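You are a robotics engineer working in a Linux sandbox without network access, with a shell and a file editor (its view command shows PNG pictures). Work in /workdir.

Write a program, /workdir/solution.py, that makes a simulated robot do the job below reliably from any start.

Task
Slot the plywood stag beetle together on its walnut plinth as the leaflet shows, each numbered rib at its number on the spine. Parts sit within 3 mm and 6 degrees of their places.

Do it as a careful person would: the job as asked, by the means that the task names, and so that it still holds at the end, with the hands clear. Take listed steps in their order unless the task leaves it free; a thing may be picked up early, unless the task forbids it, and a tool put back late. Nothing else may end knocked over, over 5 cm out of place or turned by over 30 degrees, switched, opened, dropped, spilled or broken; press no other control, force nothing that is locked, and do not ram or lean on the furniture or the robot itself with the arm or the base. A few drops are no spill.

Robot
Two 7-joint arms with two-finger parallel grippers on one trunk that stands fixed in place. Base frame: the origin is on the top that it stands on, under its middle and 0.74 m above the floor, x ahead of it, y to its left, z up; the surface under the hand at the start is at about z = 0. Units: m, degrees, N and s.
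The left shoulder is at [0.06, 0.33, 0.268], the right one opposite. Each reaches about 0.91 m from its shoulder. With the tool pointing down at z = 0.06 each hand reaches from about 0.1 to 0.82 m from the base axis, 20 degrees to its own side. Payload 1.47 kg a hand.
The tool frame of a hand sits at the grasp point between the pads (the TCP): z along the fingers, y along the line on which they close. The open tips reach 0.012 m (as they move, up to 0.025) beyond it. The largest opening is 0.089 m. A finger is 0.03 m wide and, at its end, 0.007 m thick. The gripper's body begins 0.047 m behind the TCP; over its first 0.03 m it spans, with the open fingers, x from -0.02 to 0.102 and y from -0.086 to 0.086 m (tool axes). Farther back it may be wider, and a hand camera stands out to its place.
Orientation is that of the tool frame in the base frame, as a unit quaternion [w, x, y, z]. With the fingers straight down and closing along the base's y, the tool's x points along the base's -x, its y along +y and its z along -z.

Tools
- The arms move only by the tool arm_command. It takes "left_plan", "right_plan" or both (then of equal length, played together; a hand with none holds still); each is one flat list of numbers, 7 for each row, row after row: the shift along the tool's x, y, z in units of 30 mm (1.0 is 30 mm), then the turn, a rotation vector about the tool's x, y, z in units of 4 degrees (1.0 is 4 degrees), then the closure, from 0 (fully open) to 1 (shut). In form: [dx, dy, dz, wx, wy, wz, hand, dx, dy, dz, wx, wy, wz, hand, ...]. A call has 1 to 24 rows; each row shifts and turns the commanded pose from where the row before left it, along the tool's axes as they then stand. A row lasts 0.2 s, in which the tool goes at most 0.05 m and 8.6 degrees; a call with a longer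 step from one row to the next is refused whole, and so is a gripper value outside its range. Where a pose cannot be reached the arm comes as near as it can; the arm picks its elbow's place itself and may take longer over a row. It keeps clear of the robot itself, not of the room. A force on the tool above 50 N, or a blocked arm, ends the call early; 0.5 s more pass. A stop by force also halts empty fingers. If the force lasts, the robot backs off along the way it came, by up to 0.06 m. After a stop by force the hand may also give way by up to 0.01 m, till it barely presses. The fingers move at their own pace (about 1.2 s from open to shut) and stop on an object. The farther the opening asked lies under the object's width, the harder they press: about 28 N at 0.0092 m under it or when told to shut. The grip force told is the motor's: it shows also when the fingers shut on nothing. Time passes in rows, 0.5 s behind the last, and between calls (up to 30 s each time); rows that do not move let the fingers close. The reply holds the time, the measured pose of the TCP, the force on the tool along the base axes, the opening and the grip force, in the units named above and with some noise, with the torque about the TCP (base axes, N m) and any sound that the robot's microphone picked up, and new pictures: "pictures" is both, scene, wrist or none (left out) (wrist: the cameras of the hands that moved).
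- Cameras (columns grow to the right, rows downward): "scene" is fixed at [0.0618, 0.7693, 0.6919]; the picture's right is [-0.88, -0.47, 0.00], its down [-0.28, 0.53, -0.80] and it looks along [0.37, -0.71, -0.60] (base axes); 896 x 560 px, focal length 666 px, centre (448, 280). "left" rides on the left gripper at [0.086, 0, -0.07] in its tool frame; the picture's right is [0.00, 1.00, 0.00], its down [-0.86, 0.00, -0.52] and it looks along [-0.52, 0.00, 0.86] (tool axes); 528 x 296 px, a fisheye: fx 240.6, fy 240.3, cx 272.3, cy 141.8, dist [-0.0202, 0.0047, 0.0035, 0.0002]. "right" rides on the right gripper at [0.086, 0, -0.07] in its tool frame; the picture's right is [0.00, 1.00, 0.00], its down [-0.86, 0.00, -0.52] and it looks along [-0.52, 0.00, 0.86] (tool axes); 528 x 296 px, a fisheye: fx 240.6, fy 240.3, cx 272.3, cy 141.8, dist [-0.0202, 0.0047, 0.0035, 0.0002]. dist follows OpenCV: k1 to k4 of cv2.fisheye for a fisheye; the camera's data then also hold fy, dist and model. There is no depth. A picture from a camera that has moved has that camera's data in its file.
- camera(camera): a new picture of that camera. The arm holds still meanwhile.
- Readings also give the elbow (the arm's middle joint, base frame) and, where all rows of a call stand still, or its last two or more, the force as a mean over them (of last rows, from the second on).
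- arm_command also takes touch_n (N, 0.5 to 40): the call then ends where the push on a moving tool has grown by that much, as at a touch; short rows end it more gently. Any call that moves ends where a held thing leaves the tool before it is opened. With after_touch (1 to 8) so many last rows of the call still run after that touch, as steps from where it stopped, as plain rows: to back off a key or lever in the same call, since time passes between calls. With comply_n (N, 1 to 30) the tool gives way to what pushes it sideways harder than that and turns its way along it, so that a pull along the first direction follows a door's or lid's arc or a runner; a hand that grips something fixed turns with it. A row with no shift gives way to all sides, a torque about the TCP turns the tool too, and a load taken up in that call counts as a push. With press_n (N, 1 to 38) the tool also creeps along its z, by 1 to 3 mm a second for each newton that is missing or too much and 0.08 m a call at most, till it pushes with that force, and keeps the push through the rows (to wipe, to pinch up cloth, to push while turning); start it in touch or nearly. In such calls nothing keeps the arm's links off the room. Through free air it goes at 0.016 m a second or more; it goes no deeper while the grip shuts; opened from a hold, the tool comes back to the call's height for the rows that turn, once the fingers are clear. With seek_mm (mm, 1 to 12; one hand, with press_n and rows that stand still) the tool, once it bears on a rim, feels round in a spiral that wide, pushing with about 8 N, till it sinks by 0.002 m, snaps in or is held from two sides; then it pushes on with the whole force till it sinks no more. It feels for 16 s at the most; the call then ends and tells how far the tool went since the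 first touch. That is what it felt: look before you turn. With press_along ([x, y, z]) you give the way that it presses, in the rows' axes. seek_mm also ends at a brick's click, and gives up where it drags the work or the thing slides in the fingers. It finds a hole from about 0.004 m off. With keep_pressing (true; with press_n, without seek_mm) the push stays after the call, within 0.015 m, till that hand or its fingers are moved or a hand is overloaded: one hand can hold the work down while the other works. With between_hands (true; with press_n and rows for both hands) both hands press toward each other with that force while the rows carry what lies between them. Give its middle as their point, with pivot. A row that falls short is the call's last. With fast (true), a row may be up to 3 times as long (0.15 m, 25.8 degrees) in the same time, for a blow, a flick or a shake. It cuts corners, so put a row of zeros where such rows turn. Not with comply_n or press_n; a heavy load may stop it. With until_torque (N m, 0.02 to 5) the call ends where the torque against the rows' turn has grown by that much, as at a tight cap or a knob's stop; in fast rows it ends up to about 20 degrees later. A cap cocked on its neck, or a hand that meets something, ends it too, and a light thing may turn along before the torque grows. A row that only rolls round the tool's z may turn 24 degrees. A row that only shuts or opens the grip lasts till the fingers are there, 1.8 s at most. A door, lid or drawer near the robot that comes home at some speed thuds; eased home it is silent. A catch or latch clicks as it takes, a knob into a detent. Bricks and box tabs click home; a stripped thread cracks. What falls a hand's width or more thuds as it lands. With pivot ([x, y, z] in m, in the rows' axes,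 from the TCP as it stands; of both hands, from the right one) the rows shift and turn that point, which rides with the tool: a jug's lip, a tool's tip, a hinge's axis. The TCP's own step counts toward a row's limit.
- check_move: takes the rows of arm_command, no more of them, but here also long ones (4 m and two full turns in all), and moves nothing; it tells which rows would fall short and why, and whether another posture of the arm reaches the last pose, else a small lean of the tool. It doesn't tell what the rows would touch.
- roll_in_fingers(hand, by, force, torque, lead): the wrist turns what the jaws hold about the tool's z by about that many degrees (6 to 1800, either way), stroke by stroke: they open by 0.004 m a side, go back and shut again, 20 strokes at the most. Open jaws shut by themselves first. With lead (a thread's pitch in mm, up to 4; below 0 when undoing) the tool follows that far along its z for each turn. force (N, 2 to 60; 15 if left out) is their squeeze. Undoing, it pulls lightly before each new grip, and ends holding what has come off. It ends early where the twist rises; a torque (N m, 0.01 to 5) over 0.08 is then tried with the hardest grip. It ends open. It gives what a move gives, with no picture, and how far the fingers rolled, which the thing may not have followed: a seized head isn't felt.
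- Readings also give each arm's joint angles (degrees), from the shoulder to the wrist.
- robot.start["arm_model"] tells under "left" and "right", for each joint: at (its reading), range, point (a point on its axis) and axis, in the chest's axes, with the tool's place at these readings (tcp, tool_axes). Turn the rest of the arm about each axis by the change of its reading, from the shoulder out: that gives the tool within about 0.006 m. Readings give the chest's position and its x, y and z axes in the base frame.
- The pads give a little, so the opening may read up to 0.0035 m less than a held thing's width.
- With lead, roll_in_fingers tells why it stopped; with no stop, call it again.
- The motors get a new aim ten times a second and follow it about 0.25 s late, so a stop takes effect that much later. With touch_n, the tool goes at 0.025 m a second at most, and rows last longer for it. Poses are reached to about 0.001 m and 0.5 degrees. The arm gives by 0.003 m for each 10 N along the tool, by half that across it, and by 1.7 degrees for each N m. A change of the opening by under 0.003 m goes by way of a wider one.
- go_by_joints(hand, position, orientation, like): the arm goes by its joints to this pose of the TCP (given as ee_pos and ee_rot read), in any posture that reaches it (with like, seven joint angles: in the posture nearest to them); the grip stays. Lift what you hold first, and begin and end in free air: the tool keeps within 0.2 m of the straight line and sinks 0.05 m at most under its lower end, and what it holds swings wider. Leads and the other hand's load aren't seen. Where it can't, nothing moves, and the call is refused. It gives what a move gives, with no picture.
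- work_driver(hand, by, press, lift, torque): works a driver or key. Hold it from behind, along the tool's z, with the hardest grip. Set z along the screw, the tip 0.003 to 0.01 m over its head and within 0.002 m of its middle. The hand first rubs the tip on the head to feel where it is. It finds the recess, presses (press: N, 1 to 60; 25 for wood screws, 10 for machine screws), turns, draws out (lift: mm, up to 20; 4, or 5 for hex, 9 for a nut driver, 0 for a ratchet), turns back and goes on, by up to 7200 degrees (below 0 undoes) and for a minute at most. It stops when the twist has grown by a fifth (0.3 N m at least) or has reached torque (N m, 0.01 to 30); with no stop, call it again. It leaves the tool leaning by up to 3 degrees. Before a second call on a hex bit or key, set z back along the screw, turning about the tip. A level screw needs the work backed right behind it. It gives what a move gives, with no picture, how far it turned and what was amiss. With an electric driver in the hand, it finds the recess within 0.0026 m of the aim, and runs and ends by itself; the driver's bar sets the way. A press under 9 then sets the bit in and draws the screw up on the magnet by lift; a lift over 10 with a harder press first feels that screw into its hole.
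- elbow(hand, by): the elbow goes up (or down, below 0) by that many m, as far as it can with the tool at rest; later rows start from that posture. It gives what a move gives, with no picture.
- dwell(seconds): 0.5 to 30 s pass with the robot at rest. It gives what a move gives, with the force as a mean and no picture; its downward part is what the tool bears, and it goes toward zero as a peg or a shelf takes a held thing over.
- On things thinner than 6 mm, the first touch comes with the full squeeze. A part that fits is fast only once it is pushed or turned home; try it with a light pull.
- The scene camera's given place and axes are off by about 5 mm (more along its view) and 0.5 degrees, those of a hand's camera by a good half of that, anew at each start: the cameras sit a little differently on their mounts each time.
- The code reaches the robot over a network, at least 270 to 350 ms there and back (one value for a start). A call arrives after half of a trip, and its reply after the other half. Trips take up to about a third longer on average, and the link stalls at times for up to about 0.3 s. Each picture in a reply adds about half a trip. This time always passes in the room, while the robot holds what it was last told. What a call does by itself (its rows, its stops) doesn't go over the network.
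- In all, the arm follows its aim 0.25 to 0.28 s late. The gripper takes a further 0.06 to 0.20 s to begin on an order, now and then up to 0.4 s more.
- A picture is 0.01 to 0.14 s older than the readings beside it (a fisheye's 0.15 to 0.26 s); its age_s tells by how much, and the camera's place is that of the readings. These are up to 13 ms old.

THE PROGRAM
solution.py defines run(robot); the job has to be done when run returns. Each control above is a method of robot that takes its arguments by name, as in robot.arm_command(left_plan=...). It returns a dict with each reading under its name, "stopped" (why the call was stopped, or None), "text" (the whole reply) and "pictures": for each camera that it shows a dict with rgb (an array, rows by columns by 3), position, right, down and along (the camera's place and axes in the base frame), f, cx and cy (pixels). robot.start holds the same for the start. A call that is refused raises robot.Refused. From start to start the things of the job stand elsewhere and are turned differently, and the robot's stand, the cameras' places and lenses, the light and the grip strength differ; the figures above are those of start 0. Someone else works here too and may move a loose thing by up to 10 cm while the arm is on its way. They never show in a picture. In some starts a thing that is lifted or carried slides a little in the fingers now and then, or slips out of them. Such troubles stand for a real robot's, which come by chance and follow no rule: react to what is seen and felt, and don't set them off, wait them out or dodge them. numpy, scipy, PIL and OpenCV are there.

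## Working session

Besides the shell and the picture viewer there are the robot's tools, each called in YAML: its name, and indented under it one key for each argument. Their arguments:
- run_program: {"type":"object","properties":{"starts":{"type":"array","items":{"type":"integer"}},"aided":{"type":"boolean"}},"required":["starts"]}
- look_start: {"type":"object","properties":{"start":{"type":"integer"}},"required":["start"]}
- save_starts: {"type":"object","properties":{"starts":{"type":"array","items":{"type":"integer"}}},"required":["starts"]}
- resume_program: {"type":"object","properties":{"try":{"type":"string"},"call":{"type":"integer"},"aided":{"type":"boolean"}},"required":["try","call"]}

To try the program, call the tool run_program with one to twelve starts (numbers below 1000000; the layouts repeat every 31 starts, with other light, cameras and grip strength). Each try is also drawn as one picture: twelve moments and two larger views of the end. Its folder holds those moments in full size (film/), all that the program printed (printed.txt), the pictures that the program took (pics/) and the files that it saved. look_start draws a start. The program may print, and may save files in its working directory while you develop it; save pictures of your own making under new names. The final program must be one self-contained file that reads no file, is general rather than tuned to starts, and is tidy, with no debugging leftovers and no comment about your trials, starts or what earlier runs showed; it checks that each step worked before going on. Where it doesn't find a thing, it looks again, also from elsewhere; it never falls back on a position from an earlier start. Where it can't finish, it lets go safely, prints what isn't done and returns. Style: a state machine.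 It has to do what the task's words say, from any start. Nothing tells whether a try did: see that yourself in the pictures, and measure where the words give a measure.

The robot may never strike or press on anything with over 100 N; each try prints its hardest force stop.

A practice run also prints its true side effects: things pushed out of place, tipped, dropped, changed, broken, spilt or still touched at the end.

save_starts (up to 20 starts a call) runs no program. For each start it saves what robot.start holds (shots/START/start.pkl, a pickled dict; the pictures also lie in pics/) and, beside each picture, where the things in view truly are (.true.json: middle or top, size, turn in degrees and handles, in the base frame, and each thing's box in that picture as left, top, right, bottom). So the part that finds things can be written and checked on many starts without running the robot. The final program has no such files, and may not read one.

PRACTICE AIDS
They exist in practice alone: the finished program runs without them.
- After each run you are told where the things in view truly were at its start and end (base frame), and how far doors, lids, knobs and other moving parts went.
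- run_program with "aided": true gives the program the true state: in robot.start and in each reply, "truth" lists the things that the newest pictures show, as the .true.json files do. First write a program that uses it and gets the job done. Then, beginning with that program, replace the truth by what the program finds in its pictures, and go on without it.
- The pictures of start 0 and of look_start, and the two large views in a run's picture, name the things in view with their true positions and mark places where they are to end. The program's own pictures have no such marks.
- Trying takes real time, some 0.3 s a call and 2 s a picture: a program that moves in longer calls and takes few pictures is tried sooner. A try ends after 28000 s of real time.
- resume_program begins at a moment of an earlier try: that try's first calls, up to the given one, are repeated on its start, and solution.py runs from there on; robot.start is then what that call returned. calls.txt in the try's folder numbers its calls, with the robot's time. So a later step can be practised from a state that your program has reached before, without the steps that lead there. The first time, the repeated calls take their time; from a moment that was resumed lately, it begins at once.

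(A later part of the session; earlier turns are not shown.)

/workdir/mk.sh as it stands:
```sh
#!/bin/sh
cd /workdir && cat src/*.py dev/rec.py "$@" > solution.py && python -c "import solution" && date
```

```bash
cd /workdir && awk '/== approach feeler/{f=1} f' runs/029_start128/log.txt | cut -c1-170 | sed 's/Stopped.*//' | head -90
```

```text
== approach feeler
   #461 t=1160 l go  at [260.6  84.4 105.5] err [-0.3  0.   0.3] F [ 0.3  0.2 -0.7] gap 19.9 [ 50. -18.   1. 158.   0.  40. 141.]
   #462 t=1160 l r1 {'pictures': 'wrist'} at [260.6  84.5 105.5] err [-0.3  0.1  0.3] F [ 0.2 -0.1  0. ] gap 19.9 
     fit v126 0.99 | rack of the ribs [ 0.6  0.6  0.   0.   0.  -0.2] | rack of the ribs 78/78
     fit v126 0.95 | feeler [-0.   0.1 -0.   0.1  0.   0. ] | feeler 56/57
== grip feeler
   #463 t=1165 l r13 {'touch_n': 4} at [261.8  84.   45.4] err [ 0.5 -0.   0.2] F [-0.2 -0.1 -0.1] gap 19.9 
   #464 t=1166 l r1  at [261.5  83.9  45.4] err [ 0.2 -0.1  0.2] F [-0.2  0.   0.2] gap 5.9 
   #465 t=1169 l r8  at [261.6  85.2 107.4] err [0.3 1.2 2.2] F [-0.3 -0.4  0.2] gap 5.9 
== carry feeler
   #466 t=1170 r r2  at [ 251.4 -145.3  152.7] err [0.1 0.2 2.7] F [-0.2  0.1  0.5] gap 82.8 
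   #467 t=1174 r go  at [ 257.9 -527.6  330.2] err [-0.1  0.4  0.2] F [-0.3 -0.5 -0.3] gap 82.8 [-44. -39.  -1. 134.  -1.  85.   1.]
   #468 t=1176 l r3  at [259.7  82.5 189.1] err [-1.6 -1.5 -0.9] F [ 0.7 -0.8 -0.8] gap 5.9 
   #469 t=1181 l go  at [ 400.5 -102.2  190.5] err [ 0.3 -0.6  0.5] F [-0.2  0.1  1.9] gap 5.9 [ 48.  17.   4. 101.  -1.  62. -68.]
   #470 t=1183 l r4 {'touch_n': 6} at [ 399.1 -102.1  165.6] err [-1.1 -0.5  0.4] F [-0.5  0.3 -0.4] gap 5.9 
== align feeler
   #471 t=1185 r go  at [ 455.3 -210.3  235.4] err [-0.1  0.2 -0.2] F [ 0.2 -0.4  0. ] gap 82.8 [  1.  11.  -2. 106.  28.  95.  39.]
   #472 t=1186 r r1 {'pictures': 'wrist'} at [ 455.2 -210.3  235.3] err [-0.2  0.2 -0.3] F [-0.1 -0.1 -0.1] gap 82.8 
   #473 t=1188 l r1 {'pictures': 'wrist'} at [ 398.7 -102.3  165.6] err [-1.5 -0.7  0.4] F [-0.  -0.  -0.1] gap 5.9 
     fit v128 0.86 | plinth [-0.1 -0.   0.   0.   0.  -0.2] | plinth 167/191
     fit v128 0.86 | spine [ 0.  -0.   0.3  0.1  0.1  0. ] | spine 114/154
     fit v128 0.67 | feeler [-0.1  0.1  0.1  0.  -0.1  0. ] | feeler 55/80
     fit v128 0.67 | feeler [-0.3  0.1 -0.6  0.1 -0.8 -0.1] | feeler 55/80
     settle v128 feeler 2 0.86 56 [ 379.8 -133.9  123.7] [ 2. -3. 60.]
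     fit v128 0.86 | feeler [-0.   0.  -0.1  0.  -0.1  0. ] | feeler 69/78
== insert feeler
   #474 t=1195 l r4 {'touch_n': 3} at [ 400.7 -102.6  153.2] err [ 0.7 -0.7 -0.3] F [-0.1  0.  -0.8] gap 5.9 
   #475 t=1201 l r24 {'touch_n': 1.5} at [ 399.4 -101.9  141.5] err [-0.6  0.  -0.2] F [ 1.  -0.7 -0.5] rot [-0.23 -0.03  0.06] gap 5.9 
   #476 t=1203 l r12 {'touch_n': 1.5} at [ 399.4 -102.3  140.1] err [0. 0. 0.] F [-0.9  0.4  0.5] rot [-0.23 -0.03  0.06] gap 5.9  stopped in row 7 (left hand): the force
   #477 t=1205 l r9 {'touch_n': 1.5} at [ 399.6 -102.8  139.9] err [0. 0. 0.] F [-0.2  1.3  1.6] rot [-0.38  0.01  0.06] gap 5.9  stopped in row 4 (left hand): the force 
   #478 t=1206 l r2  at [ 400.  -102.1  143.3] err [0.7 0.1 0.7] F [-0.4  0.3 -0.7] gap 5.9 
   #479 t=1208 l r14 {'touch_n': 1.5} at [ 399.5 -101.1  140.9] err [0. 0. 0.] F [ 0.2 -0.3 -0.5] rot [ 0.5  -0.15  0.06] gap 5.9  stopped in row 7 (left hand): the force
   #480 t=1209 l r2  at [ 399.3 -102.1  143. ] err [0.  0.4 0.4] F [ 0.7  0.3 -1.4] gap 5.9 
   #481 t=1212 l r14 {'touch_n': 1.5} at [ 399.6 -103.3  139.9] err [0. 0. 0.] F [1.  0.  0.7] rot [-0.09  0.18  0.06] gap 5.9  stopped in row 9 (left hand): the force on
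   #482 t=1214 l r3  at [ 399.4 -101.5  143.1] err [-0.1  0.5  0.5] F [ 0.5  0.3 -0.4] gap 5.9 
   #483 t=1216 l r14 {'touch_n': 1.5} at [ 399.3 -101.1  140.1] err [0. 0. 0.] F [-0.1 -0.3  0.4] rot [-0.09  0.18 -0.45] gap 5.9  stopped in row 10 (left hand): the forc
   #484 t=1218 l r2  at [ 398.4 -102.7  142.4] err [-0.4 -0.4 -0.2] F [-0.7  0.6  0.1] gap 5.9 
   #485 t=1220 l r14 {'touch_n': 1.5} at [ 398.8 -102.7  140.4] err [0. 0. 0.] F [ 0.4 -0.2  1.4] rot [ 0.1  -0.38  0.06] gap 5.9  stopped in row 5 (left hand): the force
   #486 t=1221 l r2  at [ 399.7 -102.   142.7] err [0.  0.5 0.1] F [-0.4 -0.7 -0.2] gap 5.9 
   #487 t=1224 l r14 {'touch_n': 1.5} at [ 399.8 -102.1  140.3] err [0. 0. 0.] F [ 0.5 -0.1  0.6] rot [-0.08  0.18  0.57] gap 5.9  stopped in row 9 (left hand): the force
   #488 t=1225 l r2  at [ 399.7 -102.   141.1] err [ 0.6 -0.3 -1.5] F [ 0.4  0.2 -0.3] gap 5.9 
   #489 t=1227 l r14 {'touch_n': 1.5} at [ 398.8 -101.7  140.5] err [0. 0. 0.] F [ 0.2 -0.7  1.2] rot [ 0.08 -0.12 -0.45] gap 5.9  stopped in row 6 (left hand): the force
   #490 t=1228 l r2  at [ 399.2 -102.6  144. ] err [0.2 0.2 1.4] F [-0.2  0.2  0. ] gap 5.9 
   #491 t=1231 l r14 {'touch_n': 1.5} at [ 399.  -103.   139.8] err [0. 0. 0.] F [-0.5  0.2  0. ] rot [-0.14  0.28 -0.45] gap 5.9  stopped in row 11 (left hand): the forc
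   #492 t=1233 l r3  at [ 399.  -101.7  142.9] err [-0.9  0.3  0.3] F [ 0.3 -0.1  0.1] gap 5.9 
   #493 t=1235 l r14 {'touch_n': 1.5} at [ 399.  -102.   140.1] err [0. 0. 0.] F [0.4 0.4 0.8] rot [ 0.09 -0.12  0.63] gap 5.9  stopped in row 8 (left hand): the force on
   #494 t=1236 l r2  at [ 399.4 -101.8  142.4] err [ 0.8  0.2 -0.2] F [0.1 0.8 0.1] gap 5.9 
   #495 t=1239 l r14 {'touch_n': 1.5} at [ 399.8 -103.1  140.1] err [0. 0. 0.] F [-1.2  0.4  0.6] rot [ 0.08 -0.12  0.22] gap 5.9  stopped in row 9 (left hand): the force
   #496 t=1240 l r2  at [ 399.7 -102.6  142.2] err [ 0.1  0.3 -0.4] F [ 0.5  0.4 -0.8] gap 5.9 
   #497 t=1242 l r14 {'touch_n': 1.5} at [ 399.5 -101.8  140.4] err [0. 0. 0.] F [ 0.7 -0.6  0.8] rot [-0.02 -0.18 -0.86] gap 5.9  stopped in row 8 (left hand): the force
   #498 t=1244 l r2  at [ 399.3 -101.6  142.9] err [-0.2 -0.1  0.3] F [-0.3 -0.6  0.6] gap 5.9 
   #499 t=1247 l r14 {'touch_n': 1.5} at [ 399.2 -101.5  140.2] err [0. 0. 0.] F [ 0.6 -0.1  1.3] rot [-0.2   0.38 -0.04] gap 5.9  stopped in row 10 (left hand): the forc
   #500 t=1248 l r2  at [ 398.5 -103.   142.7] err [-0.  -0.3  0.1] F [-0.3 -0.7  0.1] gap 5.9 
   #501 t=1251 l r14 {'touch_n': 1.5} at [ 398.5 -102.7  140.2] err [0. 0. 0.] F [ 1.  -0.7  1.2] rot [ 0.03 -0.02  1.14] gap 5.9  stopped in row 9 (left hand): the force
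   #502 t=1252 l r2  at [ 399.9 -102.3  142.3] err [-0.2  0.1 -0.3] F [-0.8  0.7  0.6] gap 5.9 
   #503 t=1254 l r14 {'touch_n': 1.5} at [ 400.  -102.7  140.2] err [0. 0. 0.] F [-0.1 -0.4 -0.4] rot [-0.03  0.08 -0.55] gap 5.9  stopped in row 9 (left hand): the force
   #504 t=1256 l r2  at [ 398.9 -101.6  142.6] err [ 0.2 -0.1  0. ] F [ 0.1  0.  -1.3] gap 5.9 
   #505 t=1258 l r14 {'touch_n': 1.5} at [ 399.1 -101.7  140.3] err [0. 0. 0.] F [-0.1  0.1  0.8] rot [-0.03  0.08 -0.55] gap 5.9  stopped in row 9 (left hand): the force
   #506 t=1260 l r2  at [ 399.2 -102.7  142.3] err [ 0.1  0.5 -0.3] F [-0.3  1.4  0. ] gap 5.9 
   #507 t=1262 l r14 {'touch_n': 1.5} at [ 399.7 -102.5  140.2] err [0. 0. 0.] F [ 0.2 -0.1  0.4] rot [ 0.1  -0.38  0.63] gap 5.9  stopped in row 7 (left hand): the force
   #508 t=1263 l r2  at [ 400.  -100.9  143. ] err [-0.   0.7  0.4] F [-0.2  0.3 -0.2] gap 5.9 
   #509 t=1266 l r14 {'touch_n': 1.5} at [ 398.5 -101.9  140.2] err [0. 0. 0.] F [ 1.5 -0.9  0.9] rot [-0.03  0.08  0.22] gap 5.9  stopped in row 9 (left hand): the force
   #510 t=1267 l r2  at [ 398.4 -102.2  142.4] err [ 0.1 -0.  -0.2] F [ 0.9 -1.2  0. ] gap 5.9 
   #511 t=1269 l r14 {'touch_n': 1.5} at [ 398.9 -102.1  140.9] err [0. 0. 0.] F [ 1.4 -0.6 -0.1] rot [ 0.38  0.05 -0.96] gap 5.9  stopped in row 6 (left hand): the force
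   #512 t=1272 l r8  at [ 399.4 -102.2  170.1] err [ 0.5 -0.1  0.2] F [-0.3 -0.6  0.9] gap 5.9 
== recover feeler
== carry feeler
   #513 t=1274 r go  at [ 257.4 -528.1  330.2] err [-0.6 -0.1  0.2] F [ 0.   0.2 -0.6] gap 82.8 [-44. -39.  -1. 134.  -0.  85.   1.]
   #514 t=1275 l r1  at [ 398.8 -101.8  189.9] err [-0.1  0.3 -0.1] F [-0.2  0.3  0.3] gap 5.9 
   #515 t=1280 l go  at [ 362.  -168.1  190.3] err [ 0.4 -0.5  0.3] F [0.8 0.  0.2] gap 5.9 [ 59.  23.   0.  92.   0.  64. 118.]
   #516 t=1282 l r4 {'touch_n': 6} at [ 362.4 -166.8  163.5] err [ 0.8  0.8 -1.9] F [-0.4  0.   0.9] gap 5.9 
== align feeler
   #517 t=1284 r go  at [ 493.7 -248.4  259.9] err [-0.4  0.9  0.2] F [ 0.5 -0.3 -0.1] gap 82.8 [ -6.  18.   2.  93.  26. 102.  39.]
   #518 t=1285 r r1 {'pictures': 'wrist'} at [ 493.9 -249.1  259.9] err [-0.2  0.2  0.2] F [-0.1  0.2  0.5] gap 82.8 
   #519 t=1286 l r1 {'pictures': 'wrist'} at [ 362.5 -166.7  163.8] err [ 0.9  0.9 -1.6] F [0.4 0.1 0.2] gap 5.9 
     fit v130 0.82 | plinth [ 0.3 -0.   0.   0.   0.   0. ] | plinth 209/227
     fit v130 0.83 | spine [ 0.3  0.   0.2  0.1 -0.2 -0. ] | spine 120/150
     fit v130 0.65 | feeler [-0.1  0.  -0.1 -0.  -0.1 -0. ] | feeler 57/86
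     fit v130 0.91 | feeler [ 0.1 -0.  -2.4  0.1 -2.7  0.1] | feeler 82/88
== insert feeler
   #520 t=1292 l r4 {'touch_n': 3} at [ 362.  -168.1  153.6] err [ 0.9  0.6 -1.1] F [-0.6  0.2  0.3] gap 5.9 
   #521 t=1298 l r24 {'touch_n': 1.5} at [ 360.7 -168.6  142.8] err [0. 0. 0.] F [ 0.6 -0.7 -0.4] rot [-0.17 -0.13 -0.06] gap 5.9  stopped in row 24 (left hand): the forc
   #522 t=1301 l r12 {'touch_n': 1.5} at [ 361.3 -168.9  138. ] err [0. 0. 0.] F [0.  0.  1.7] rot [ 0.39  0.05 -0.05] gap 5.9  stopped in row 12 (left hand): the force o
== release feeler
   #523 t=1303 l r1  at [ 360.8 -167.9  137.9] err [-0.5  1.  -0.1] F [ 0.  -0.1 -0.1] gap 12.8 
   #524 t=1305 l r6  at [ 361.6 -168.   187.2] err [ 0.3  0.9 -0.8] F [ 0.5  0.6 -0.4] gap 12.8 
== verify feeler
   #525 t=1306 l r1 {'pictures': 'wrist'} at [ 361.3 -167.9  187.7] err [ 0.   1.  -0.3] F [-0.  -0.  -0.4] gap 12.8 
   #526 t=1307 r r1 {'pictures': 'wrist'} at [ 494.  -249.   259.9] err [-0.1  0.3  0.2] F [ 0.1 -0.  -0.1] gap 82.8 
     fit v132 0.84 | plinth [-0.1  0.   0.   0.   0.  -0.1] | plinth 188/211
```

```bash
cd /workdir && ./mk.sh && cp -r src /tmp/src_030
```

```text
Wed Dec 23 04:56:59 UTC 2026
```

run_program:
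  starts: [148,149,150,151,152,153,158,160,162,164,166,175]

```text
start 148: the program ran to its end; ended at 2210 s after 1154 calls; force stops 0; side effects: none; picture: runs/030_start148/film.png
truly, at the start (base frame, m): walnut plinth middle [0.277, 0.269, 0.012], turned -16.0 degrees; wide leg arch middle [0.411, 0.472, 0.036], turned -90.0 degrees; medium leg arch middle [0.415, 0.598, 0.035], turned -90.0 degrees; narrow leg arch middle [0.371, 0.472, 0.035], turned -90.0 degrees; shell rib middle [0.245, 0.598, 0.022], turned -90.0 degrees; shell rib middle [0.251, 0.472, 0.026], turned -90.0 degrees; shell rib middle [0.313, 0.598, 0.03], turned -90.0 degrees; shell rib middle [0.381, 0.598, 0.032], turned -90.0 degrees; shell rib middle [0.331, 0.472, 0.033], turned -90.0 degrees; shell rib middle [0.347, 0.598, 0.032], turned -90.0 degrees; chest rib middle [0.291, 0.472, 0.028], turned -90.0 degrees; chest rib middle [0.279, 0.598, 0.026], turned -90.0 degrees; neck piece middle [0.37, 0.694, 0.012], turned 3.0 degrees; feeler piece middle [0.211, 0.472, 0.023], turned -90.0 degrees; spine piece middle [0.379, -0.151, 0.042], turned -105.0 degrees; wing rail middle [0.352, -0.078, 0.026], turned -105.0 degrees
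truly, at the end (base frame, m): walnut plinth middle [0.277, 0.269, 0.012], turned -16.0 degrees; wide leg arch middle [0.208, 0.289, 0.042], turned -106.0 degrees; medium leg arch middle [0.271, 0.271, 0.041], turned -106.0 degrees; narrow leg arch middle [0.339, 0.252, 0.041], turned -106.0 degrees; shell rib middle [0.245, 0.597, 0.022], turned -90.0 degrees; shell rib middle [0.251, 0.472, 0.026], turned -90.0 degrees; shell rib middle [0.313, 0.598, 0.03], turned -90.0 degrees; shell rib middle [0.381, 0.598, 0.032], turned -90.0 degrees; shell rib middle [0.331, 0.472, 0.033], turned -90.0 degrees; shell rib middle [0.347, 0.598, 0.032], turned -90.0 degrees; chest rib middle [0.291, 0.472, 0.028], turned -90.0 degrees; chest rib middle [0.279, 0.598, 0.026], turned -90.0 degrees; neck piece middle [0.37, 0.694, 0.012], turned 3.0 degrees; feeler piece middle [0.211, 0.472, 0.023], turned -90.0 degrees; spine piece middle [0.281, 0.268, 0.082], turned -16.0 degrees; wing rail middle [0.352, -0.078, 0.026], turned -105.0 degrees
Trouble: the narrow leg arch has left the fingers
Trouble: the narrow leg arch has left the fingers
Trouble: the rib 1 was not between the fingers
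Trouble: the rib 1 is not to be seen
Trouble: the rib 1 is not to be seen
Trouble: the rib 1 is not to be seen
Trouble: the rib 1 was not between the fingers
Trouble: the rib 1 is not to be seen
Trouble: the rib 1 was not between the fingers
Trouble: the rib 1 was not between the fingers
Trouble: the rib 1 was not between the fingers
Trouble: the rib 1 was not between the fingers
Not done: rib 1, rib 2, rib 3, rib 4, rib 5, rib 6, rib 7, rib 8, neck, left wing rail, right wing rail, head, left eye, right eye, title plate, feeler

start 149: the program ran to its end; ended at 1361 s after 543 calls; force stops 0; side effects: none; picture: runs/030_start149/film.png
truly, at the start (base frame, m): walnut plinth middle [0.248, 0.174, 0.012], turned -176.0 degrees; wide leg arch middle [0.414, 0.474, 0.036], turned -90.0 degrees; medium leg arch middle [0.418, 0.6, 0.035], turned -90.0 degrees; narrow leg arch middle [0.374, 0.474, 0.035], turned -90.0 degrees; shell rib middle [0.248, 0.601, 0.022], turned -90.0 degrees; shell rib middle [0.254, 0.475, 0.026], turned -90.0 degrees; shell rib middle [0.316, 0.601, 0.03], turned -90.0 degrees; shell rib middle [0.384, 0.6, 0.032], turned -90.0 degrees; shell rib middle [0.334, 0.475, 0.033], turned -90.0 degrees; shell rib middle [0.35, 0.6, 0.032], turned -90.0 degrees; chest rib middle [0.294, 0.475, 0.028], turned -90.0 degrees; chest rib middle [0.282, 0.601, 0.026], turned -90.0 degrees; neck piece middle [0.228, 0.39, 0.012], turned 38.0 degrees; feeler piece middle [0.214, 0.475, 0.023], turned -90.0 degrees; spine piece middle [0.371, -0.103, 0.042], turned -89.0 degrees; wing rail middle [0.325, -0.041, 0.026], turned -89.0 degrees
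truly, at the end (base frame, m): walnut plinth middle [0.248, 0.174, 0.012], turned -176.0 degrees; wide leg arch middle [0.32, 0.18, 0.042], turned 94.0 degrees; medium leg arch middle [0.254, 0.175, 0.041], turned -86.0 degrees; narrow leg arch middle [0.183, 0.169, 0.041], turned -86.0 degrees; shell rib middle [0.353, 0.182, 0.088], turned -88.0 degrees; shell rib middle [0.331, 0.181, 0.092], turned -85.0 degrees; shell rib middle [0.309, 0.179, 0.095], turned 95.0 degrees; shell rib middle [0.287, 0.177, 0.097], turned 95.0 degrees; shell rib middle [0.265, 0.176, 0.098], turned 95.0 degrees; shell rib middle [0.243, 0.174, 0.097], turned 95.0 degrees; chest rib middle [0.217, 0.172, 0.094], turned 97.0 degrees; chest rib middle [0.195, 0.17, 0.092], turned 95.0 degrees; neck piece middle [0.171, 0.168, 0.08], turned 94.0 degrees; feeler piece middle [0.147, 0.167, 0.115], turned 94.0 degrees; spine piece middle [0.243, 0.174, 0.082], turned -176.0 degrees; wing rail middle [0.3, 0.158, 0.108], turned -176.0 degrees
The beetle is complete.

start 150: the program ran to its end; ended at 1333 s after 584 calls; force stops 0; side effects: none; picture: runs/030_start150/film.png
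truly, at the start (base frame, m): walnut plinth middle [0.224, 0.182, 0.012], turned -96.0 degrees; wide leg arch middle [0.47, 0.416, 0.036], turned -93.0 degrees; medium leg arch middle [0.481, 0.542, 0.035], turned -93.0 degrees; narrow leg arch middle [0.43, 0.418, 0.035], turned -93.0 degrees; shell rib middle [0.311, 0.55, 0.022], turned -93.0 degrees; shell rib middle [0.311, 0.424, 0.026], turned -93.0 degrees; shell rib middle [0.379, 0.547, 0.03], turned -93.0 degrees; shell rib middle [0.447, 0.543, 0.032], turned -93.0 degrees; shell rib middle [0.391, 0.42, 0.033], turned -93.0 degrees; shell rib middle [0.413, 0.545, 0.032], turned -93.0 degrees; chest rib middle [0.351, 0.422, 0.028], turned -93.0 degrees; chest rib middle [0.345, 0.548, 0.026], turned -93.0 degrees; neck piece middle [0.214, 0.478, 0.012], turned -40.0 degrees; feeler piece middle [0.271, 0.426, 0.023], turned -93.0 degrees; spine piece middle [0.463, -0.157, 0.042], turned -90.0 degrees; wing rail middle [0.418, -0.093, 0.026], turned -90.0 degrees
truly, at the end (base frame, m): walnut plinth middle [0.224, 0.182, 0.012], turned -96.0 degrees; wide leg arch middle [0.231, 0.253, 0.042], turned 174.0 degrees; medium leg arch middle [0.225, 0.188, 0.041], turned 174.0 degrees; narrow leg arch middle [0.218, 0.117, 0.041], turned 174.0 degrees; shell rib middle [0.234, 0.286, 0.088], turned 175.0 degrees; shell rib middle [0.232, 0.264, 0.092], turned 175.0 degrees; shell rib middle [0.23, 0.242, 0.095], turned 175.0 degrees; shell rib middle [0.228, 0.221, 0.097], turned 175.0 degrees; shell rib middle [0.226, 0.199, 0.098], turned -5.0 degrees; shell rib middle [0.224, 0.177, 0.097], turned -5.0 degrees; chest rib middle [0.221, 0.151, 0.094], turned 177.0 degrees; chest rib middle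 [0.219, 0.129, 0.092], turned 175.0 degrees; neck piece middle [0.217, 0.105, 0.08], turned -5.0 degrees; feeler piece middle [0.215, 0.081, 0.115], turned -5.0 degrees; spine piece middle [0.224, 0.177, 0.082], turned -95.0 degrees; wing rail middle [0.249, 0.23, 0.108], turned -95.0 degrees
Trouble: the left arm finds no clear way
The beetle is complete.

start 151: the program ran to its end; ended at 1152 s after 495 calls; force stops 0; side effects: none; picture: runs/030_start151/film.png
truly, at the start (base frame, m): walnut plinth middle [0.228, 0.197, 0.012], turned 101.0 degrees; wide leg arch middle [0.422, 0.488, 0.036], turned -92.0 degrees; medium leg arch middle [0.431, 0.614, 0.035], turned -92.0 degrees; narrow leg arch middle [0.382, 0.489, 0.035], turned -92.0 degrees; shell rib middle [0.261, 0.619, 0.022], turned -92.0 degrees; shell rib middle [0.263, 0.493, 0.026], turned -92.0 degrees; shell rib middle [0.329, 0.617, 0.03], turned -92.0 degrees; shell rib middle [0.397, 0.615, 0.032], turned -92.0 degrees; shell rib middle [0.343, 0.491, 0.033], turned -92.0 degrees; shell rib middle [0.363, 0.616, 0.032], turned -92.0 degrees; chest rib middle [0.303, 0.492, 0.028], turned -92.0 degrees; chest rib middle [0.295, 0.618, 0.026], turned -92.0 degrees; neck piece middle [0.241, 0.369, 0.012], turned -117.0 degrees; feeler piece middle [0.223, 0.495, 0.023], turned -92.0 degrees; spine piece middle [0.377, -0.116, 0.042], turned -92.0 degrees; wing rail middle [0.334, -0.05, 0.026], turned -92.0 degrees
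truly, at the end (base frame, m): walnut plinth middle [0.228, 0.197, 0.012], turned 101.0 degrees; wide leg arch middle [0.242, 0.127, 0.042], turned -169.0 degrees; medium leg arch middle [0.23, 0.191, 0.041], turned -169.0 degrees; narrow leg arch middle [0.216, 0.261, 0.041], turned 11.0 degrees; shell rib middle [0.249, 0.094, 0.088], turned -169.0 degrees; shell rib middle [0.245, 0.116, 0.092], turned -169.0 degrees; shell rib middle [0.24, 0.138, 0.095], turned -169.0 degrees; shell rib middle [0.236, 0.159, 0.097], turned -169.0 degrees; shell rib middle [0.232, 0.181, 0.098], turned 11.0 degrees; shell rib middle [0.228, 0.202, 0.097], turned -169.0 degrees; chest rib middle [0.223, 0.228, 0.094], turned -172.0 degrees; chest rib middle [0.218, 0.249, 0.092], turned -169.0 degrees; feeler piece middle [0.209, 0.297, 0.115], turned -169.0 degrees; spine piece middle [0.228, 0.202, 0.082], turned 101.0 degrees; wing rail middle [0.219, 0.144, 0.108], turned 101.0 degrees; wing rail middle [0.258, 0.152, 0.108], turned 101.0 degrees
The beetle is complete.

start 152: the program ran to its end; ended at 1764 s after 790 calls; force stops 0; side effects: none; picture: runs/030_start152/film.png
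truly, at the start (base frame, m): walnut plinth middle [0.358, 0.134, 0.012], turned 85.0 degrees; wide leg arch middle [0.46, 0.41, 0.036], turned -90.0 degrees; medium leg arch middle [0.465, 0.536, 0.035], turned -90.0 degrees; narrow leg arch middle [0.42, 0.41, 0.035], turned -90.0 degrees; shell rib middle [0.295, 0.537, 0.022], turned -90.0 degrees; shell rib middle [0.3, 0.411, 0.026], turned -90.0 degrees; shell rib middle [0.363, 0.537, 0.03], turned -90.0 degrees; shell rib middle [0.431, 0.536, 0.032], turned -90.0 degrees; shell rib middle [0.38, 0.41, 0.033], turned -90.0 degrees; shell rib middle [0.397, 0.536, 0.032], turned -90.0 degrees; chest rib middle [0.34, 0.411, 0.028], turned -90.0 degrees; chest rib middle [0.329, 0.537, 0.026], turned -90.0 degrees; neck piece middle [0.594, 0.463, 0.012], turned -150.0 degrees; feeler piece middle [0.26, 0.411, 0.023], turned -90.0 degrees; spine piece middle [0.454, -0.153, 0.042], turned -95.0 degrees; wing rail middle [0.415, -0.086, 0.026], turned -95.0 degrees
truly, at the end (base frame, m): walnut plinth middle [0.358, 0.134, 0.012], turned 85.0 degrees; wide leg arch middle [0.351, 0.062, 0.042], turned -5.0 degrees; medium leg arch middle [0.357, 0.128, 0.041], turned 175.0 degrees; narrow leg arch middle [0.364, 0.199, 0.041], turned 175.0 degrees; shell rib middle [0.348, 0.029, 0.088], turned -3.0 degrees; shell rib middle [0.35, 0.051, 0.092], turned -3.0 degrees; shell rib middle [0.352, 0.073, 0.095], turned -3.0 degrees; shell rib middle [0.354, 0.095, 0.097], turned 172.0 degrees; shell rib middle [0.356, 0.117, 0.098], turned 178.0 degrees; shell rib middle [0.358, 0.139, 0.097], turned -5.0 degrees; chest rib middle [0.361, 0.165, 0.094], turned -2.0 degrees; chest rib middle [0.363, 0.187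, 0.092], turned 175.0 degrees; neck piece middle [0.594, 0.463, 0.012], turned -150.0 degrees; feeler piece middle [0.26, 0.411, 0.023], turned -90.0 degrees; spine piece middle [0.358, 0.139, 0.082], turned 85.0 degrees; wing rail middle [0.415, -0.086, 0.026], turned -95.0 degrees
Trouble: the neck is out of reach
Trouble: the neck is out of reach
Trouble: the neck is out of reach
Trouble: the neck is out of reach
Trouble: the neck is out of reach
Trouble: the neck is out of reach
Trouble: the neck is out of reach
Trouble: the neck is out of reach
Trouble: the neck is out of reach
Trouble: the neck is out of reach
Not done: neck, left wing rail, right wing rail, head, left eye, right eye, title plate, feeler

start 153: the program ran to its end; ended at 1472 s after 571 calls; force stops 0; side effects: none; picture: runs/030_start153/film.png
truly, at the start (base frame, m): walnut plinth middle [0.265, 0.247, 0.012], turned 13.0 degrees; wide leg arch middle [0.46, 0.476, 0.036], turned -90.0 degrees; medium leg arch middle [0.465, 0.602, 0.035], turned -90.0 degrees; narrow leg arch middle [0.42, 0.476, 0.035], turned -90.0 degrees; shell rib middle [0.295, 0.603, 0.022], turned -90.0 degrees; shell rib middle [0.3, 0.477, 0.026], turned -90.0 degrees; shell rib middle [0.363, 0.602, 0.03], turned -90.0 degrees; shell rib middle [0.431, 0.602, 0.032], turned -90.0 degrees; shell rib middle [0.38, 0.476, 0.033], turned -90.0 degrees; shell rib middle [0.397, 0.602, 0.032], turned -90.0 degrees; chest rib middle [0.34, 0.476, 0.028], turned -90.0 degrees; chest rib middle [0.329, 0.602, 0.026], turned -90.0 degrees; neck piece middle [0.582, 0.478, 0.012], turned -116.0 degrees; feeler piece middle [0.26, 0.477, 0.023], turned -90.0 degrees; spine piece middle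 [0.466, -0.109, 0.042], turned -96.0 degrees; wing rail middle [0.428, -0.042, 0.026], turned -96.0 degrees
truly, at the end (base frame, m): walnut plinth middle [0.265, 0.247, 0.012], turned 13.0 degrees; wide leg arch middle [0.195, 0.231, 0.042], turned 103.0 degrees; medium leg arch middle [0.259, 0.245, 0.041], turned 103.0 degrees; narrow leg arch middle [0.328, 0.261, 0.041], turned 103.0 degrees; shell rib middle [0.163, 0.224, 0.088], turned 102.0 degrees; shell rib middle [0.184, 0.229, 0.092], turned 103.0 degrees; shell rib middle [0.205, 0.233, 0.095], turned 103.0 degrees; shell rib middle [0.227, 0.238, 0.097], turned 103.0 degrees; shell rib middle [0.248, 0.243, 0.098], turned 102.0 degrees; shell rib middle [0.27, 0.248, 0.097], turned -78.0 degrees; chest rib middle [0.295, 0.253, 0.094], turned 100.0 degrees; chest rib middle [0.317, 0.258, 0.092], turned 100.0 degrees; neck piece middle [0.34, 0.263, 0.08], turned 102.0 degrees; feeler piece middle [0.364, 0.268, 0.115], turned -77.0 degrees; spine piece middle [0.27, 0.248, 0.082], turned 12.0 degrees; wing rail middle [0.211, 0.255, 0.108], turned 12.0 degrees
Trouble: the left eye was not between the fingers
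The beetle is complete.

start 158: the program ran to its end; ended at 1292 s after 527 calls; force stops 0; side effects: none; picture: runs/030_start158/film.png
truly, at the start (base frame, m): walnut plinth middle [0.279, 0.205, 0.012], turned -157.0 degrees; wide leg arch middle [0.466, 0.418, 0.036], turned -93.0 degrees; medium leg arch middle [0.476, 0.544, 0.035], turned -93.0 degrees; narrow leg arch middle [0.426, 0.42, 0.035], turned -93.0 degrees; shell rib middle [0.306, 0.551, 0.022], turned -93.0 degrees; shell rib middle [0.306, 0.425, 0.026], turned -93.0 degrees; shell rib middle [0.374, 0.548, 0.03], turned -93.0 degrees; shell rib middle [0.442, 0.545, 0.032], turned -93.0 degrees; shell rib middle [0.386, 0.421, 0.033], turned -93.0 degrees; shell rib middle [0.408, 0.547, 0.032], turned -93.0 degrees; chest rib middle [0.346, 0.423, 0.028], turned -93.0 degrees; chest rib middle [0.34, 0.55, 0.026], turned -93.0 degrees; neck piece middle [0.389, 0.633, 0.012], turned -35.0 degrees; feeler piece middle [0.266, 0.427, 0.023], turned -93.0 degrees; spine piece middle [0.45, -0.154, 0.042], turned -92.0 degrees; wing rail middle [0.407, -0.089, 0.026], turned -92.0 degrees
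truly, at the end (base frame, m): walnut plinth middle [0.279, 0.205, 0.012], turned -157.0 degrees; wide leg arch middle [0.345, 0.233, 0.042], turned -67.0 degrees; medium leg arch middle [0.284, 0.207, 0.041], turned -67.0 degrees; narrow leg arch middle [0.219, 0.179, 0.041], turned -67.0 degrees; shell rib middle [0.375, 0.246, 0.088], turned -66.0 degrees; shell rib middle [0.355, 0.238, 0.092], turned -67.0 degrees; shell rib middle [0.335, 0.229, 0.095], turned 113.0 degrees; shell rib middle [0.315, 0.22, 0.097], turned 113.0 degrees; shell rib middle [0.294, 0.211, 0.098], turned -67.0 degrees; shell rib middle [0.274, 0.203, 0.097], turned -67.0 degrees; chest rib middle [0.25, 0.192, 0.094], turned 116.0 degrees; chest rib middle [0.23, 0.184, 0.092], turned -64.0 degrees; feeler piece middle [0.186, 0.165, 0.115], turned 115.0 degrees; spine piece middle [0.274, 0.203, 0.082], turned -157.0 degrees; wing rail middle [0.332, 0.206, 0.108], turned -157.0 degrees; wing rail middle [0.317, 0.243, 0.108], turned -157.0 degrees
The beetle is complete.

start 160: the program ran to its end; ended at 1730 s after 854 calls; force stops 0; side effects: none; picture: runs/030_start160/film.png
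truly, at the start (base frame, m): walnut plinth middle [0.374, -0.088, 0.012], turned 172.0 degrees; wide leg arch middle [0.456, 0.126, 0.036], turned -96.0 degrees; medium leg arch middle [0.473, 0.251, 0.035], turned -96.0 degrees; narrow leg arch middle [0.416, 0.13, 0.035], turned -96.0 degrees; shell rib middle [0.304, 0.269, 0.022], turned -96.0 degrees; shell rib middle [0.296, 0.143, 0.026], turned -96.0 degrees; shell rib middle [0.371, 0.262, 0.03], turned -96.0 degrees; shell rib middle [0.439, 0.255, 0.032], turned -96.0 degrees; shell rib middle [0.376, 0.135, 0.033], turned -96.0 degrees; shell rib middle [0.405, 0.258, 0.032], turned -96.0 degrees; chest rib middle [0.336, 0.139, 0.028], turned -96.0 degrees; chest rib middle [0.338, 0.265, 0.026], turned -96.0 degrees; neck piece middle [0.211, -0.11, 0.012], turned -55.0 degrees; feeler piece middle [0.257, 0.147, 0.023], turned -96.0 degrees; spine piece middle [0.428, -0.452, 0.042], turned -83.0 degrees; wing rail middle [0.375, -0.394, 0.026], turned -83.0 degrees
truly, at the end (base frame, m): walnut plinth middle [0.374, -0.088, 0.012], turned 172.0 degrees; wide leg arch middle [0.445, -0.098, 0.042], turned 82.0 degrees; medium leg arch middle [0.38, -0.089, 0.041], turned -98.0 degrees; narrow leg arch middle [0.309, -0.08, 0.041], turned -98.0 degrees; shell rib middle [0.478, -0.102, 0.088], turned -96.0 degrees; shell rib middle [0.456, -0.099, 0.092], turned 80.0 degrees; shell rib middle [0.434, -0.097, 0.095], turned 85.0 degrees; shell rib middle [0.412, -0.094, 0.097], turned -95.0 degrees; shell rib middle [0.39, -0.091, 0.098], turned 85.0 degrees; shell rib middle [0.369, -0.088, 0.097], turned -97.0 degrees; chest rib middle [0.343, -0.085, 0.094], turned 85.0 degrees; chest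 rib middle [0.321, -0.082, 0.092], turned -97.0 degrees; neck piece middle [0.214, -0.129, 0.003], turned -33.0 degrees; feeler piece middle [0.257, 0.147, 0.023], turned -96.0 degrees; spine piece middle [0.369, -0.088, 0.082], turned 173.0 degrees; wing rail middle [0.375, -0.394, 0.026], turned -83.0 degrees
Trouble: the wide leg arch does not go in
Trouble: the neck has left the fingers
Trouble: the neck is out of reach
Trouble: the neck is out of reach
Trouble: the neck is out of reach
Trouble: the neck is out of reach
Trouble: the neck is out of reach
Trouble: the neck is out of reach
Trouble: the neck is out of reach
Trouble: the neck is out of reach
Trouble: the neck is out of reach
Not done: neck, left wing rail, right wing rail, head, left eye, right eye, title plate, feeler

start 162: the program ran to its end; ended at 1366 s after 576 calls; force stops 0; side effects: none; picture: runs/030_start162/film.png
truly, at the start (base frame, m): walnut plinth middle [0.244, 0.264, 0.012], turned -90.0 degrees; wide leg arch middle [0.422, 0.536, 0.036], turned -90.0 degrees; medium leg arch middle [0.427, 0.662, 0.035], turned -90.0 degrees; narrow leg arch middle [0.382, 0.536, 0.035], turned -90.0 degrees; shell rib middle [0.257, 0.663, 0.022], turned -90.0 degrees; shell rib middle [0.262, 0.537, 0.026], turned -90.0 degrees; shell rib middle [0.325, 0.663, 0.03], turned -90.0 degrees; shell rib middle [0.393, 0.662, 0.032], turned -90.0 degrees; shell rib middle [0.342, 0.537, 0.033], turned -90.0 degrees; shell rib middle [0.359, 0.663, 0.032], turned -90.0 degrees; chest rib middle [0.302, 0.537, 0.028], turned -90.0 degrees; chest rib middle [0.291, 0.663, 0.026], turned -90.0 degrees; neck piece middle [0.149, 0.497, 0.012], turned 47.0 degrees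; feeler piece middle [0.222, 0.537, 0.023], turned -90.0 degrees; spine piece middle [0.368, -0.113, 0.042], turned -91.0 degrees; wing rail middle [0.324, -0.049, 0.026], turned -91.0 degrees
truly, at the end (base frame, m): walnut plinth middle [0.241, 0.238, 0.012], turned -90.0 degrees; wide leg arch middle [0.24, 0.31, 0.042], turned -180.0 degrees; medium leg arch middle [0.241, 0.244, 0.041], turned -180.0 degrees; narrow leg arch middle [0.242, 0.173, 0.041], turned -180.0 degrees; shell rib middle [0.24, 0.343, 0.088], turned -179.0 degrees; shell rib middle [0.24, 0.321, 0.092], turned -180.0 degrees; shell rib middle [0.241, 0.299, 0.095], turned 0.0 degrees; shell rib middle [0.241, 0.277, 0.097], turned 180.0 degrees; shell rib middle [0.241, 0.255, 0.098], turned 180.0 degrees; shell rib middle [0.241, 0.233, 0.097], turned -177.0 degrees; chest rib middle [0.241, 0.207, 0.094], turned -177.0 degrees; chest rib middle [0.242, 0.185, 0.092], turned -179.0 degrees; neck piece middle [0.242, 0.161, 0.08], turned 1.0 degrees; feeler piece middle [0.242, 0.137, 0.115], turned -179.0 degrees; spine piece middle [0.241, 0.233, 0.082], turned -89.0 degrees; wing rail middle [0.261, 0.288, 0.108], turned -90.0 degrees
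The beetle is complete.

start 164: the program ran to its end; ended at 1237 s after 508 calls; force stops 0; side effects: none; picture: runs/030_start164/film.png
truly, at the start (base frame, m): walnut plinth middle [0.27, -0.086, 0.012], turned 156.0 degrees; wide leg arch middle [0.461, 0.122, 0.036], turned -90.0 degrees; medium leg arch middle [0.465, 0.248, 0.035], turned -90.0 degrees; narrow leg arch middle [0.421, 0.122, 0.035], turned -90.0 degrees; shell rib middle [0.295, 0.248, 0.022], turned -90.0 degrees; shell rib middle [0.301, 0.122, 0.026], turned -90.0 degrees; shell rib middle [0.363, 0.248, 0.03], turned -90.0 degrees; shell rib middle [0.431, 0.248, 0.032], turned -90.0 degrees; shell rib middle [0.381, 0.122, 0.033], turned -90.0 degrees; shell rib middle [0.397, 0.248, 0.032], turned -90.0 degrees; chest rib middle [0.341, 0.122, 0.028], turned -90.0 degrees; chest rib middle [0.329, 0.248, 0.026], turned -90.0 degrees; neck piece middle [0.185, 0.119, 0.012], turned -136.0 degrees; feeler piece middle [0.261, 0.122, 0.023], turned -90.0 degrees; spine piece middle [0.421, -0.453, 0.042], turned -86.0 degrees; wing rail middle [0.371, -0.393, 0.026], turned -86.0 degrees
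truly, at the end (base frame, m): walnut plinth middle [0.27, -0.086, 0.012], turned 156.0 degrees; wide leg arch middle [0.336, -0.115, 0.042], turned -114.0 degrees; medium leg arch middle [0.275, -0.089, 0.041], turned -114.0 degrees; narrow leg arch middle [0.21, -0.06, 0.041], turned -114.0 degrees; shell rib middle [0.366, -0.129, 0.088], turned -114.0 degrees; shell rib middle [0.346, -0.12, 0.092], turned 65.0 degrees; shell rib middle [0.325, -0.111, 0.095], turned 66.0 degrees; shell rib middle [0.305, -0.102, 0.097], turned 66.0 degrees; shell rib middle [0.285, -0.093, 0.098], turned 66.0 degrees; shell rib middle [0.265, -0.084, 0.097], turned -113.0 degrees; chest rib middle [0.241, -0.074, 0.094], turned -111.0 degrees; chest rib middle [0.221, -0.065, 0.092], turned 67.0 degrees; neck piece middle [0.199, -0.056, 0.08], turned 66.0 degrees; feeler piece middle [0.177, -0.046, 0.115], turned 66.0 degrees; spine piece middle [0.265, -0.085, 0.082], turned 156.0 degrees; wing rail middle [0.307, -0.125, 0.108], turned 157.0 degrees
The beetle is complete.

start 166: the program ran to its end; ended at 1525 s after 618 calls; force stops 0; side effects: none; picture: runs/030_start166/film.png
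truly, at the start (base frame, m): walnut plinth middle [0.258, 0.238, 0.012], turned 12.0 degrees; wide leg arch middle [0.411, 0.53, 0.036], turned -90.0 degrees; medium leg arch middle [0.416, 0.656, 0.035], turned -90.0 degrees; narrow leg arch middle [0.371, 0.53, 0.035], turned -90.0 degrees; shell rib middle [0.246, 0.657, 0.022], turned -90.0 degrees; shell rib middle [0.251, 0.531, 0.026], turned -90.0 degrees; shell rib middle [0.314, 0.657, 0.03], turned -90.0 degrees; shell rib middle [0.382, 0.656, 0.032], turned -90.0 degrees; shell rib middle [0.331, 0.53, 0.033], turned -90.0 degrees; shell rib middle [0.348, 0.656, 0.032], turned -90.0 degrees; chest rib middle [0.291, 0.531, 0.028], turned -90.0 degrees; chest rib middle [0.28, 0.657, 0.026], turned -90.0 degrees; neck piece middle [0.068, 0.505, 0.012], turned -163.0 degrees; feeler piece middle [0.211, 0.531, 0.023], turned -90.0 degrees; spine piece middle [0.382, -0.112, 0.042], turned -91.0 degrees; wing rail middle [0.338, -0.048, 0.026], turned -91.0 degrees
truly, at the end (base frame, m): walnut plinth middle [0.258, 0.238, 0.012], turned 12.0 degrees; wide leg arch middle [0.187, 0.224, 0.042], turned 102.0 degrees; medium leg arch middle [0.252, 0.237, 0.041], turned 102.0 degrees; narrow leg arch middle [0.322, 0.251, 0.041], turned -78.0 degrees; shell rib middle [0.155, 0.218, 0.088], turned -79.0 degrees; shell rib middle [0.176, 0.222, 0.092], turned 101.0 degrees; shell rib middle [0.198, 0.226, 0.095], turned 101.0 degrees; shell rib middle [0.22, 0.231, 0.097], turned 101.0 degrees; shell rib middle [0.241, 0.235, 0.098], turned 101.0 degrees; shell rib middle [0.263, 0.24, 0.097], turned -79.0 degrees; chest rib middle [0.288, 0.245, 0.094], turned 98.0 degrees; chest rib middle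 [0.31, 0.249, 0.092], turned 99.0 degrees; neck piece middle [0.333, 0.254, 0.08], turned 101.0 degrees; feeler piece middle [0.357, 0.258, 0.115], turned -78.0 degrees; spine piece middle [0.262, 0.239, 0.082], turned 11.0 degrees; wing rail middle [0.205, 0.248, 0.108], turned 11.0 degrees
Trouble: the right wing rail does not go in
The beetle is complete.

start 175: the program ran to its end; ended at 1338 s after 553 calls; force stops 0; side effects: none; picture: runs/030_start175/film.png
truly, at the start (base frame, m): walnut plinth middle [0.313, 0.195, 0.012], turned -90.0 degrees; wide leg arch middle [0.471, 0.418, 0.036], turned -92.0 degrees; medium leg arch middle [0.479, 0.544, 0.035], turned -92.0 degrees; narrow leg arch middle [0.431, 0.42, 0.035], turned -92.0 degrees; shell rib middle [0.309, 0.55, 0.022], turned -92.0 degrees; shell rib middle [0.311, 0.424, 0.026], turned -92.0 degrees; shell rib middle [0.377, 0.548, 0.03], turned -92.0 degrees; shell rib middle [0.445, 0.545, 0.032], turned -92.0 degrees; shell rib middle [0.391, 0.421, 0.033], turned -92.0 degrees; shell rib middle [0.411, 0.546, 0.032], turned -92.0 degrees; chest rib middle [0.351, 0.422, 0.028], turned -92.0 degrees; chest rib middle [0.343, 0.549, 0.026], turned -92.0 degrees; neck piece middle [0.156, 0.266, 0.012], turned -8.0 degrees; feeler piece middle [0.271, 0.425, 0.023], turned -92.0 degrees; spine piece middle [0.465, -0.155, 0.042], turned -84.0 degrees; wing rail middle [0.414, -0.097, 0.026], turned -84.0 degrees
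truly, at the end (base frame, m): walnut plinth middle [0.313, 0.195, 0.012], turned -90.0 degrees; wide leg arch middle [0.313, 0.267, 0.042], turned -180.0 degrees; medium leg arch middle [0.313, 0.201, 0.041], turned 0.0 degrees; narrow leg arch middle [0.313, 0.13, 0.041], turned -180.0 degrees; shell rib middle [0.312, 0.3, 0.088], turned -1.0 degrees; shell rib middle [0.312, 0.278, 0.092], turned -180.0 degrees; shell rib middle [0.312, 0.256, 0.095], turned -180.0 degrees; shell rib middle [0.313, 0.234, 0.097], turned -180.0 degrees; shell rib middle [0.313, 0.212, 0.098], turned 0.0 degrees; shell rib middle [0.313, 0.19, 0.097], turned 0.0 degrees; chest rib middle [0.313, 0.164, 0.094], turned -3.0 degrees; chest rib middle [0.313, 0.142, 0.092], turned 3.0 degrees; neck piece middle [0.313, 0.118, 0.08], turned 0.0 degrees; feeler piece middle [0.313, 0.094, 0.115], turned 0.0 degrees; spine piece middle [0.313, 0.19, 0.082], turned -90.0 degrees; wing rail middle [0.332, 0.245, 0.108], turned -90.0 degrees
The beetle is complete.
```

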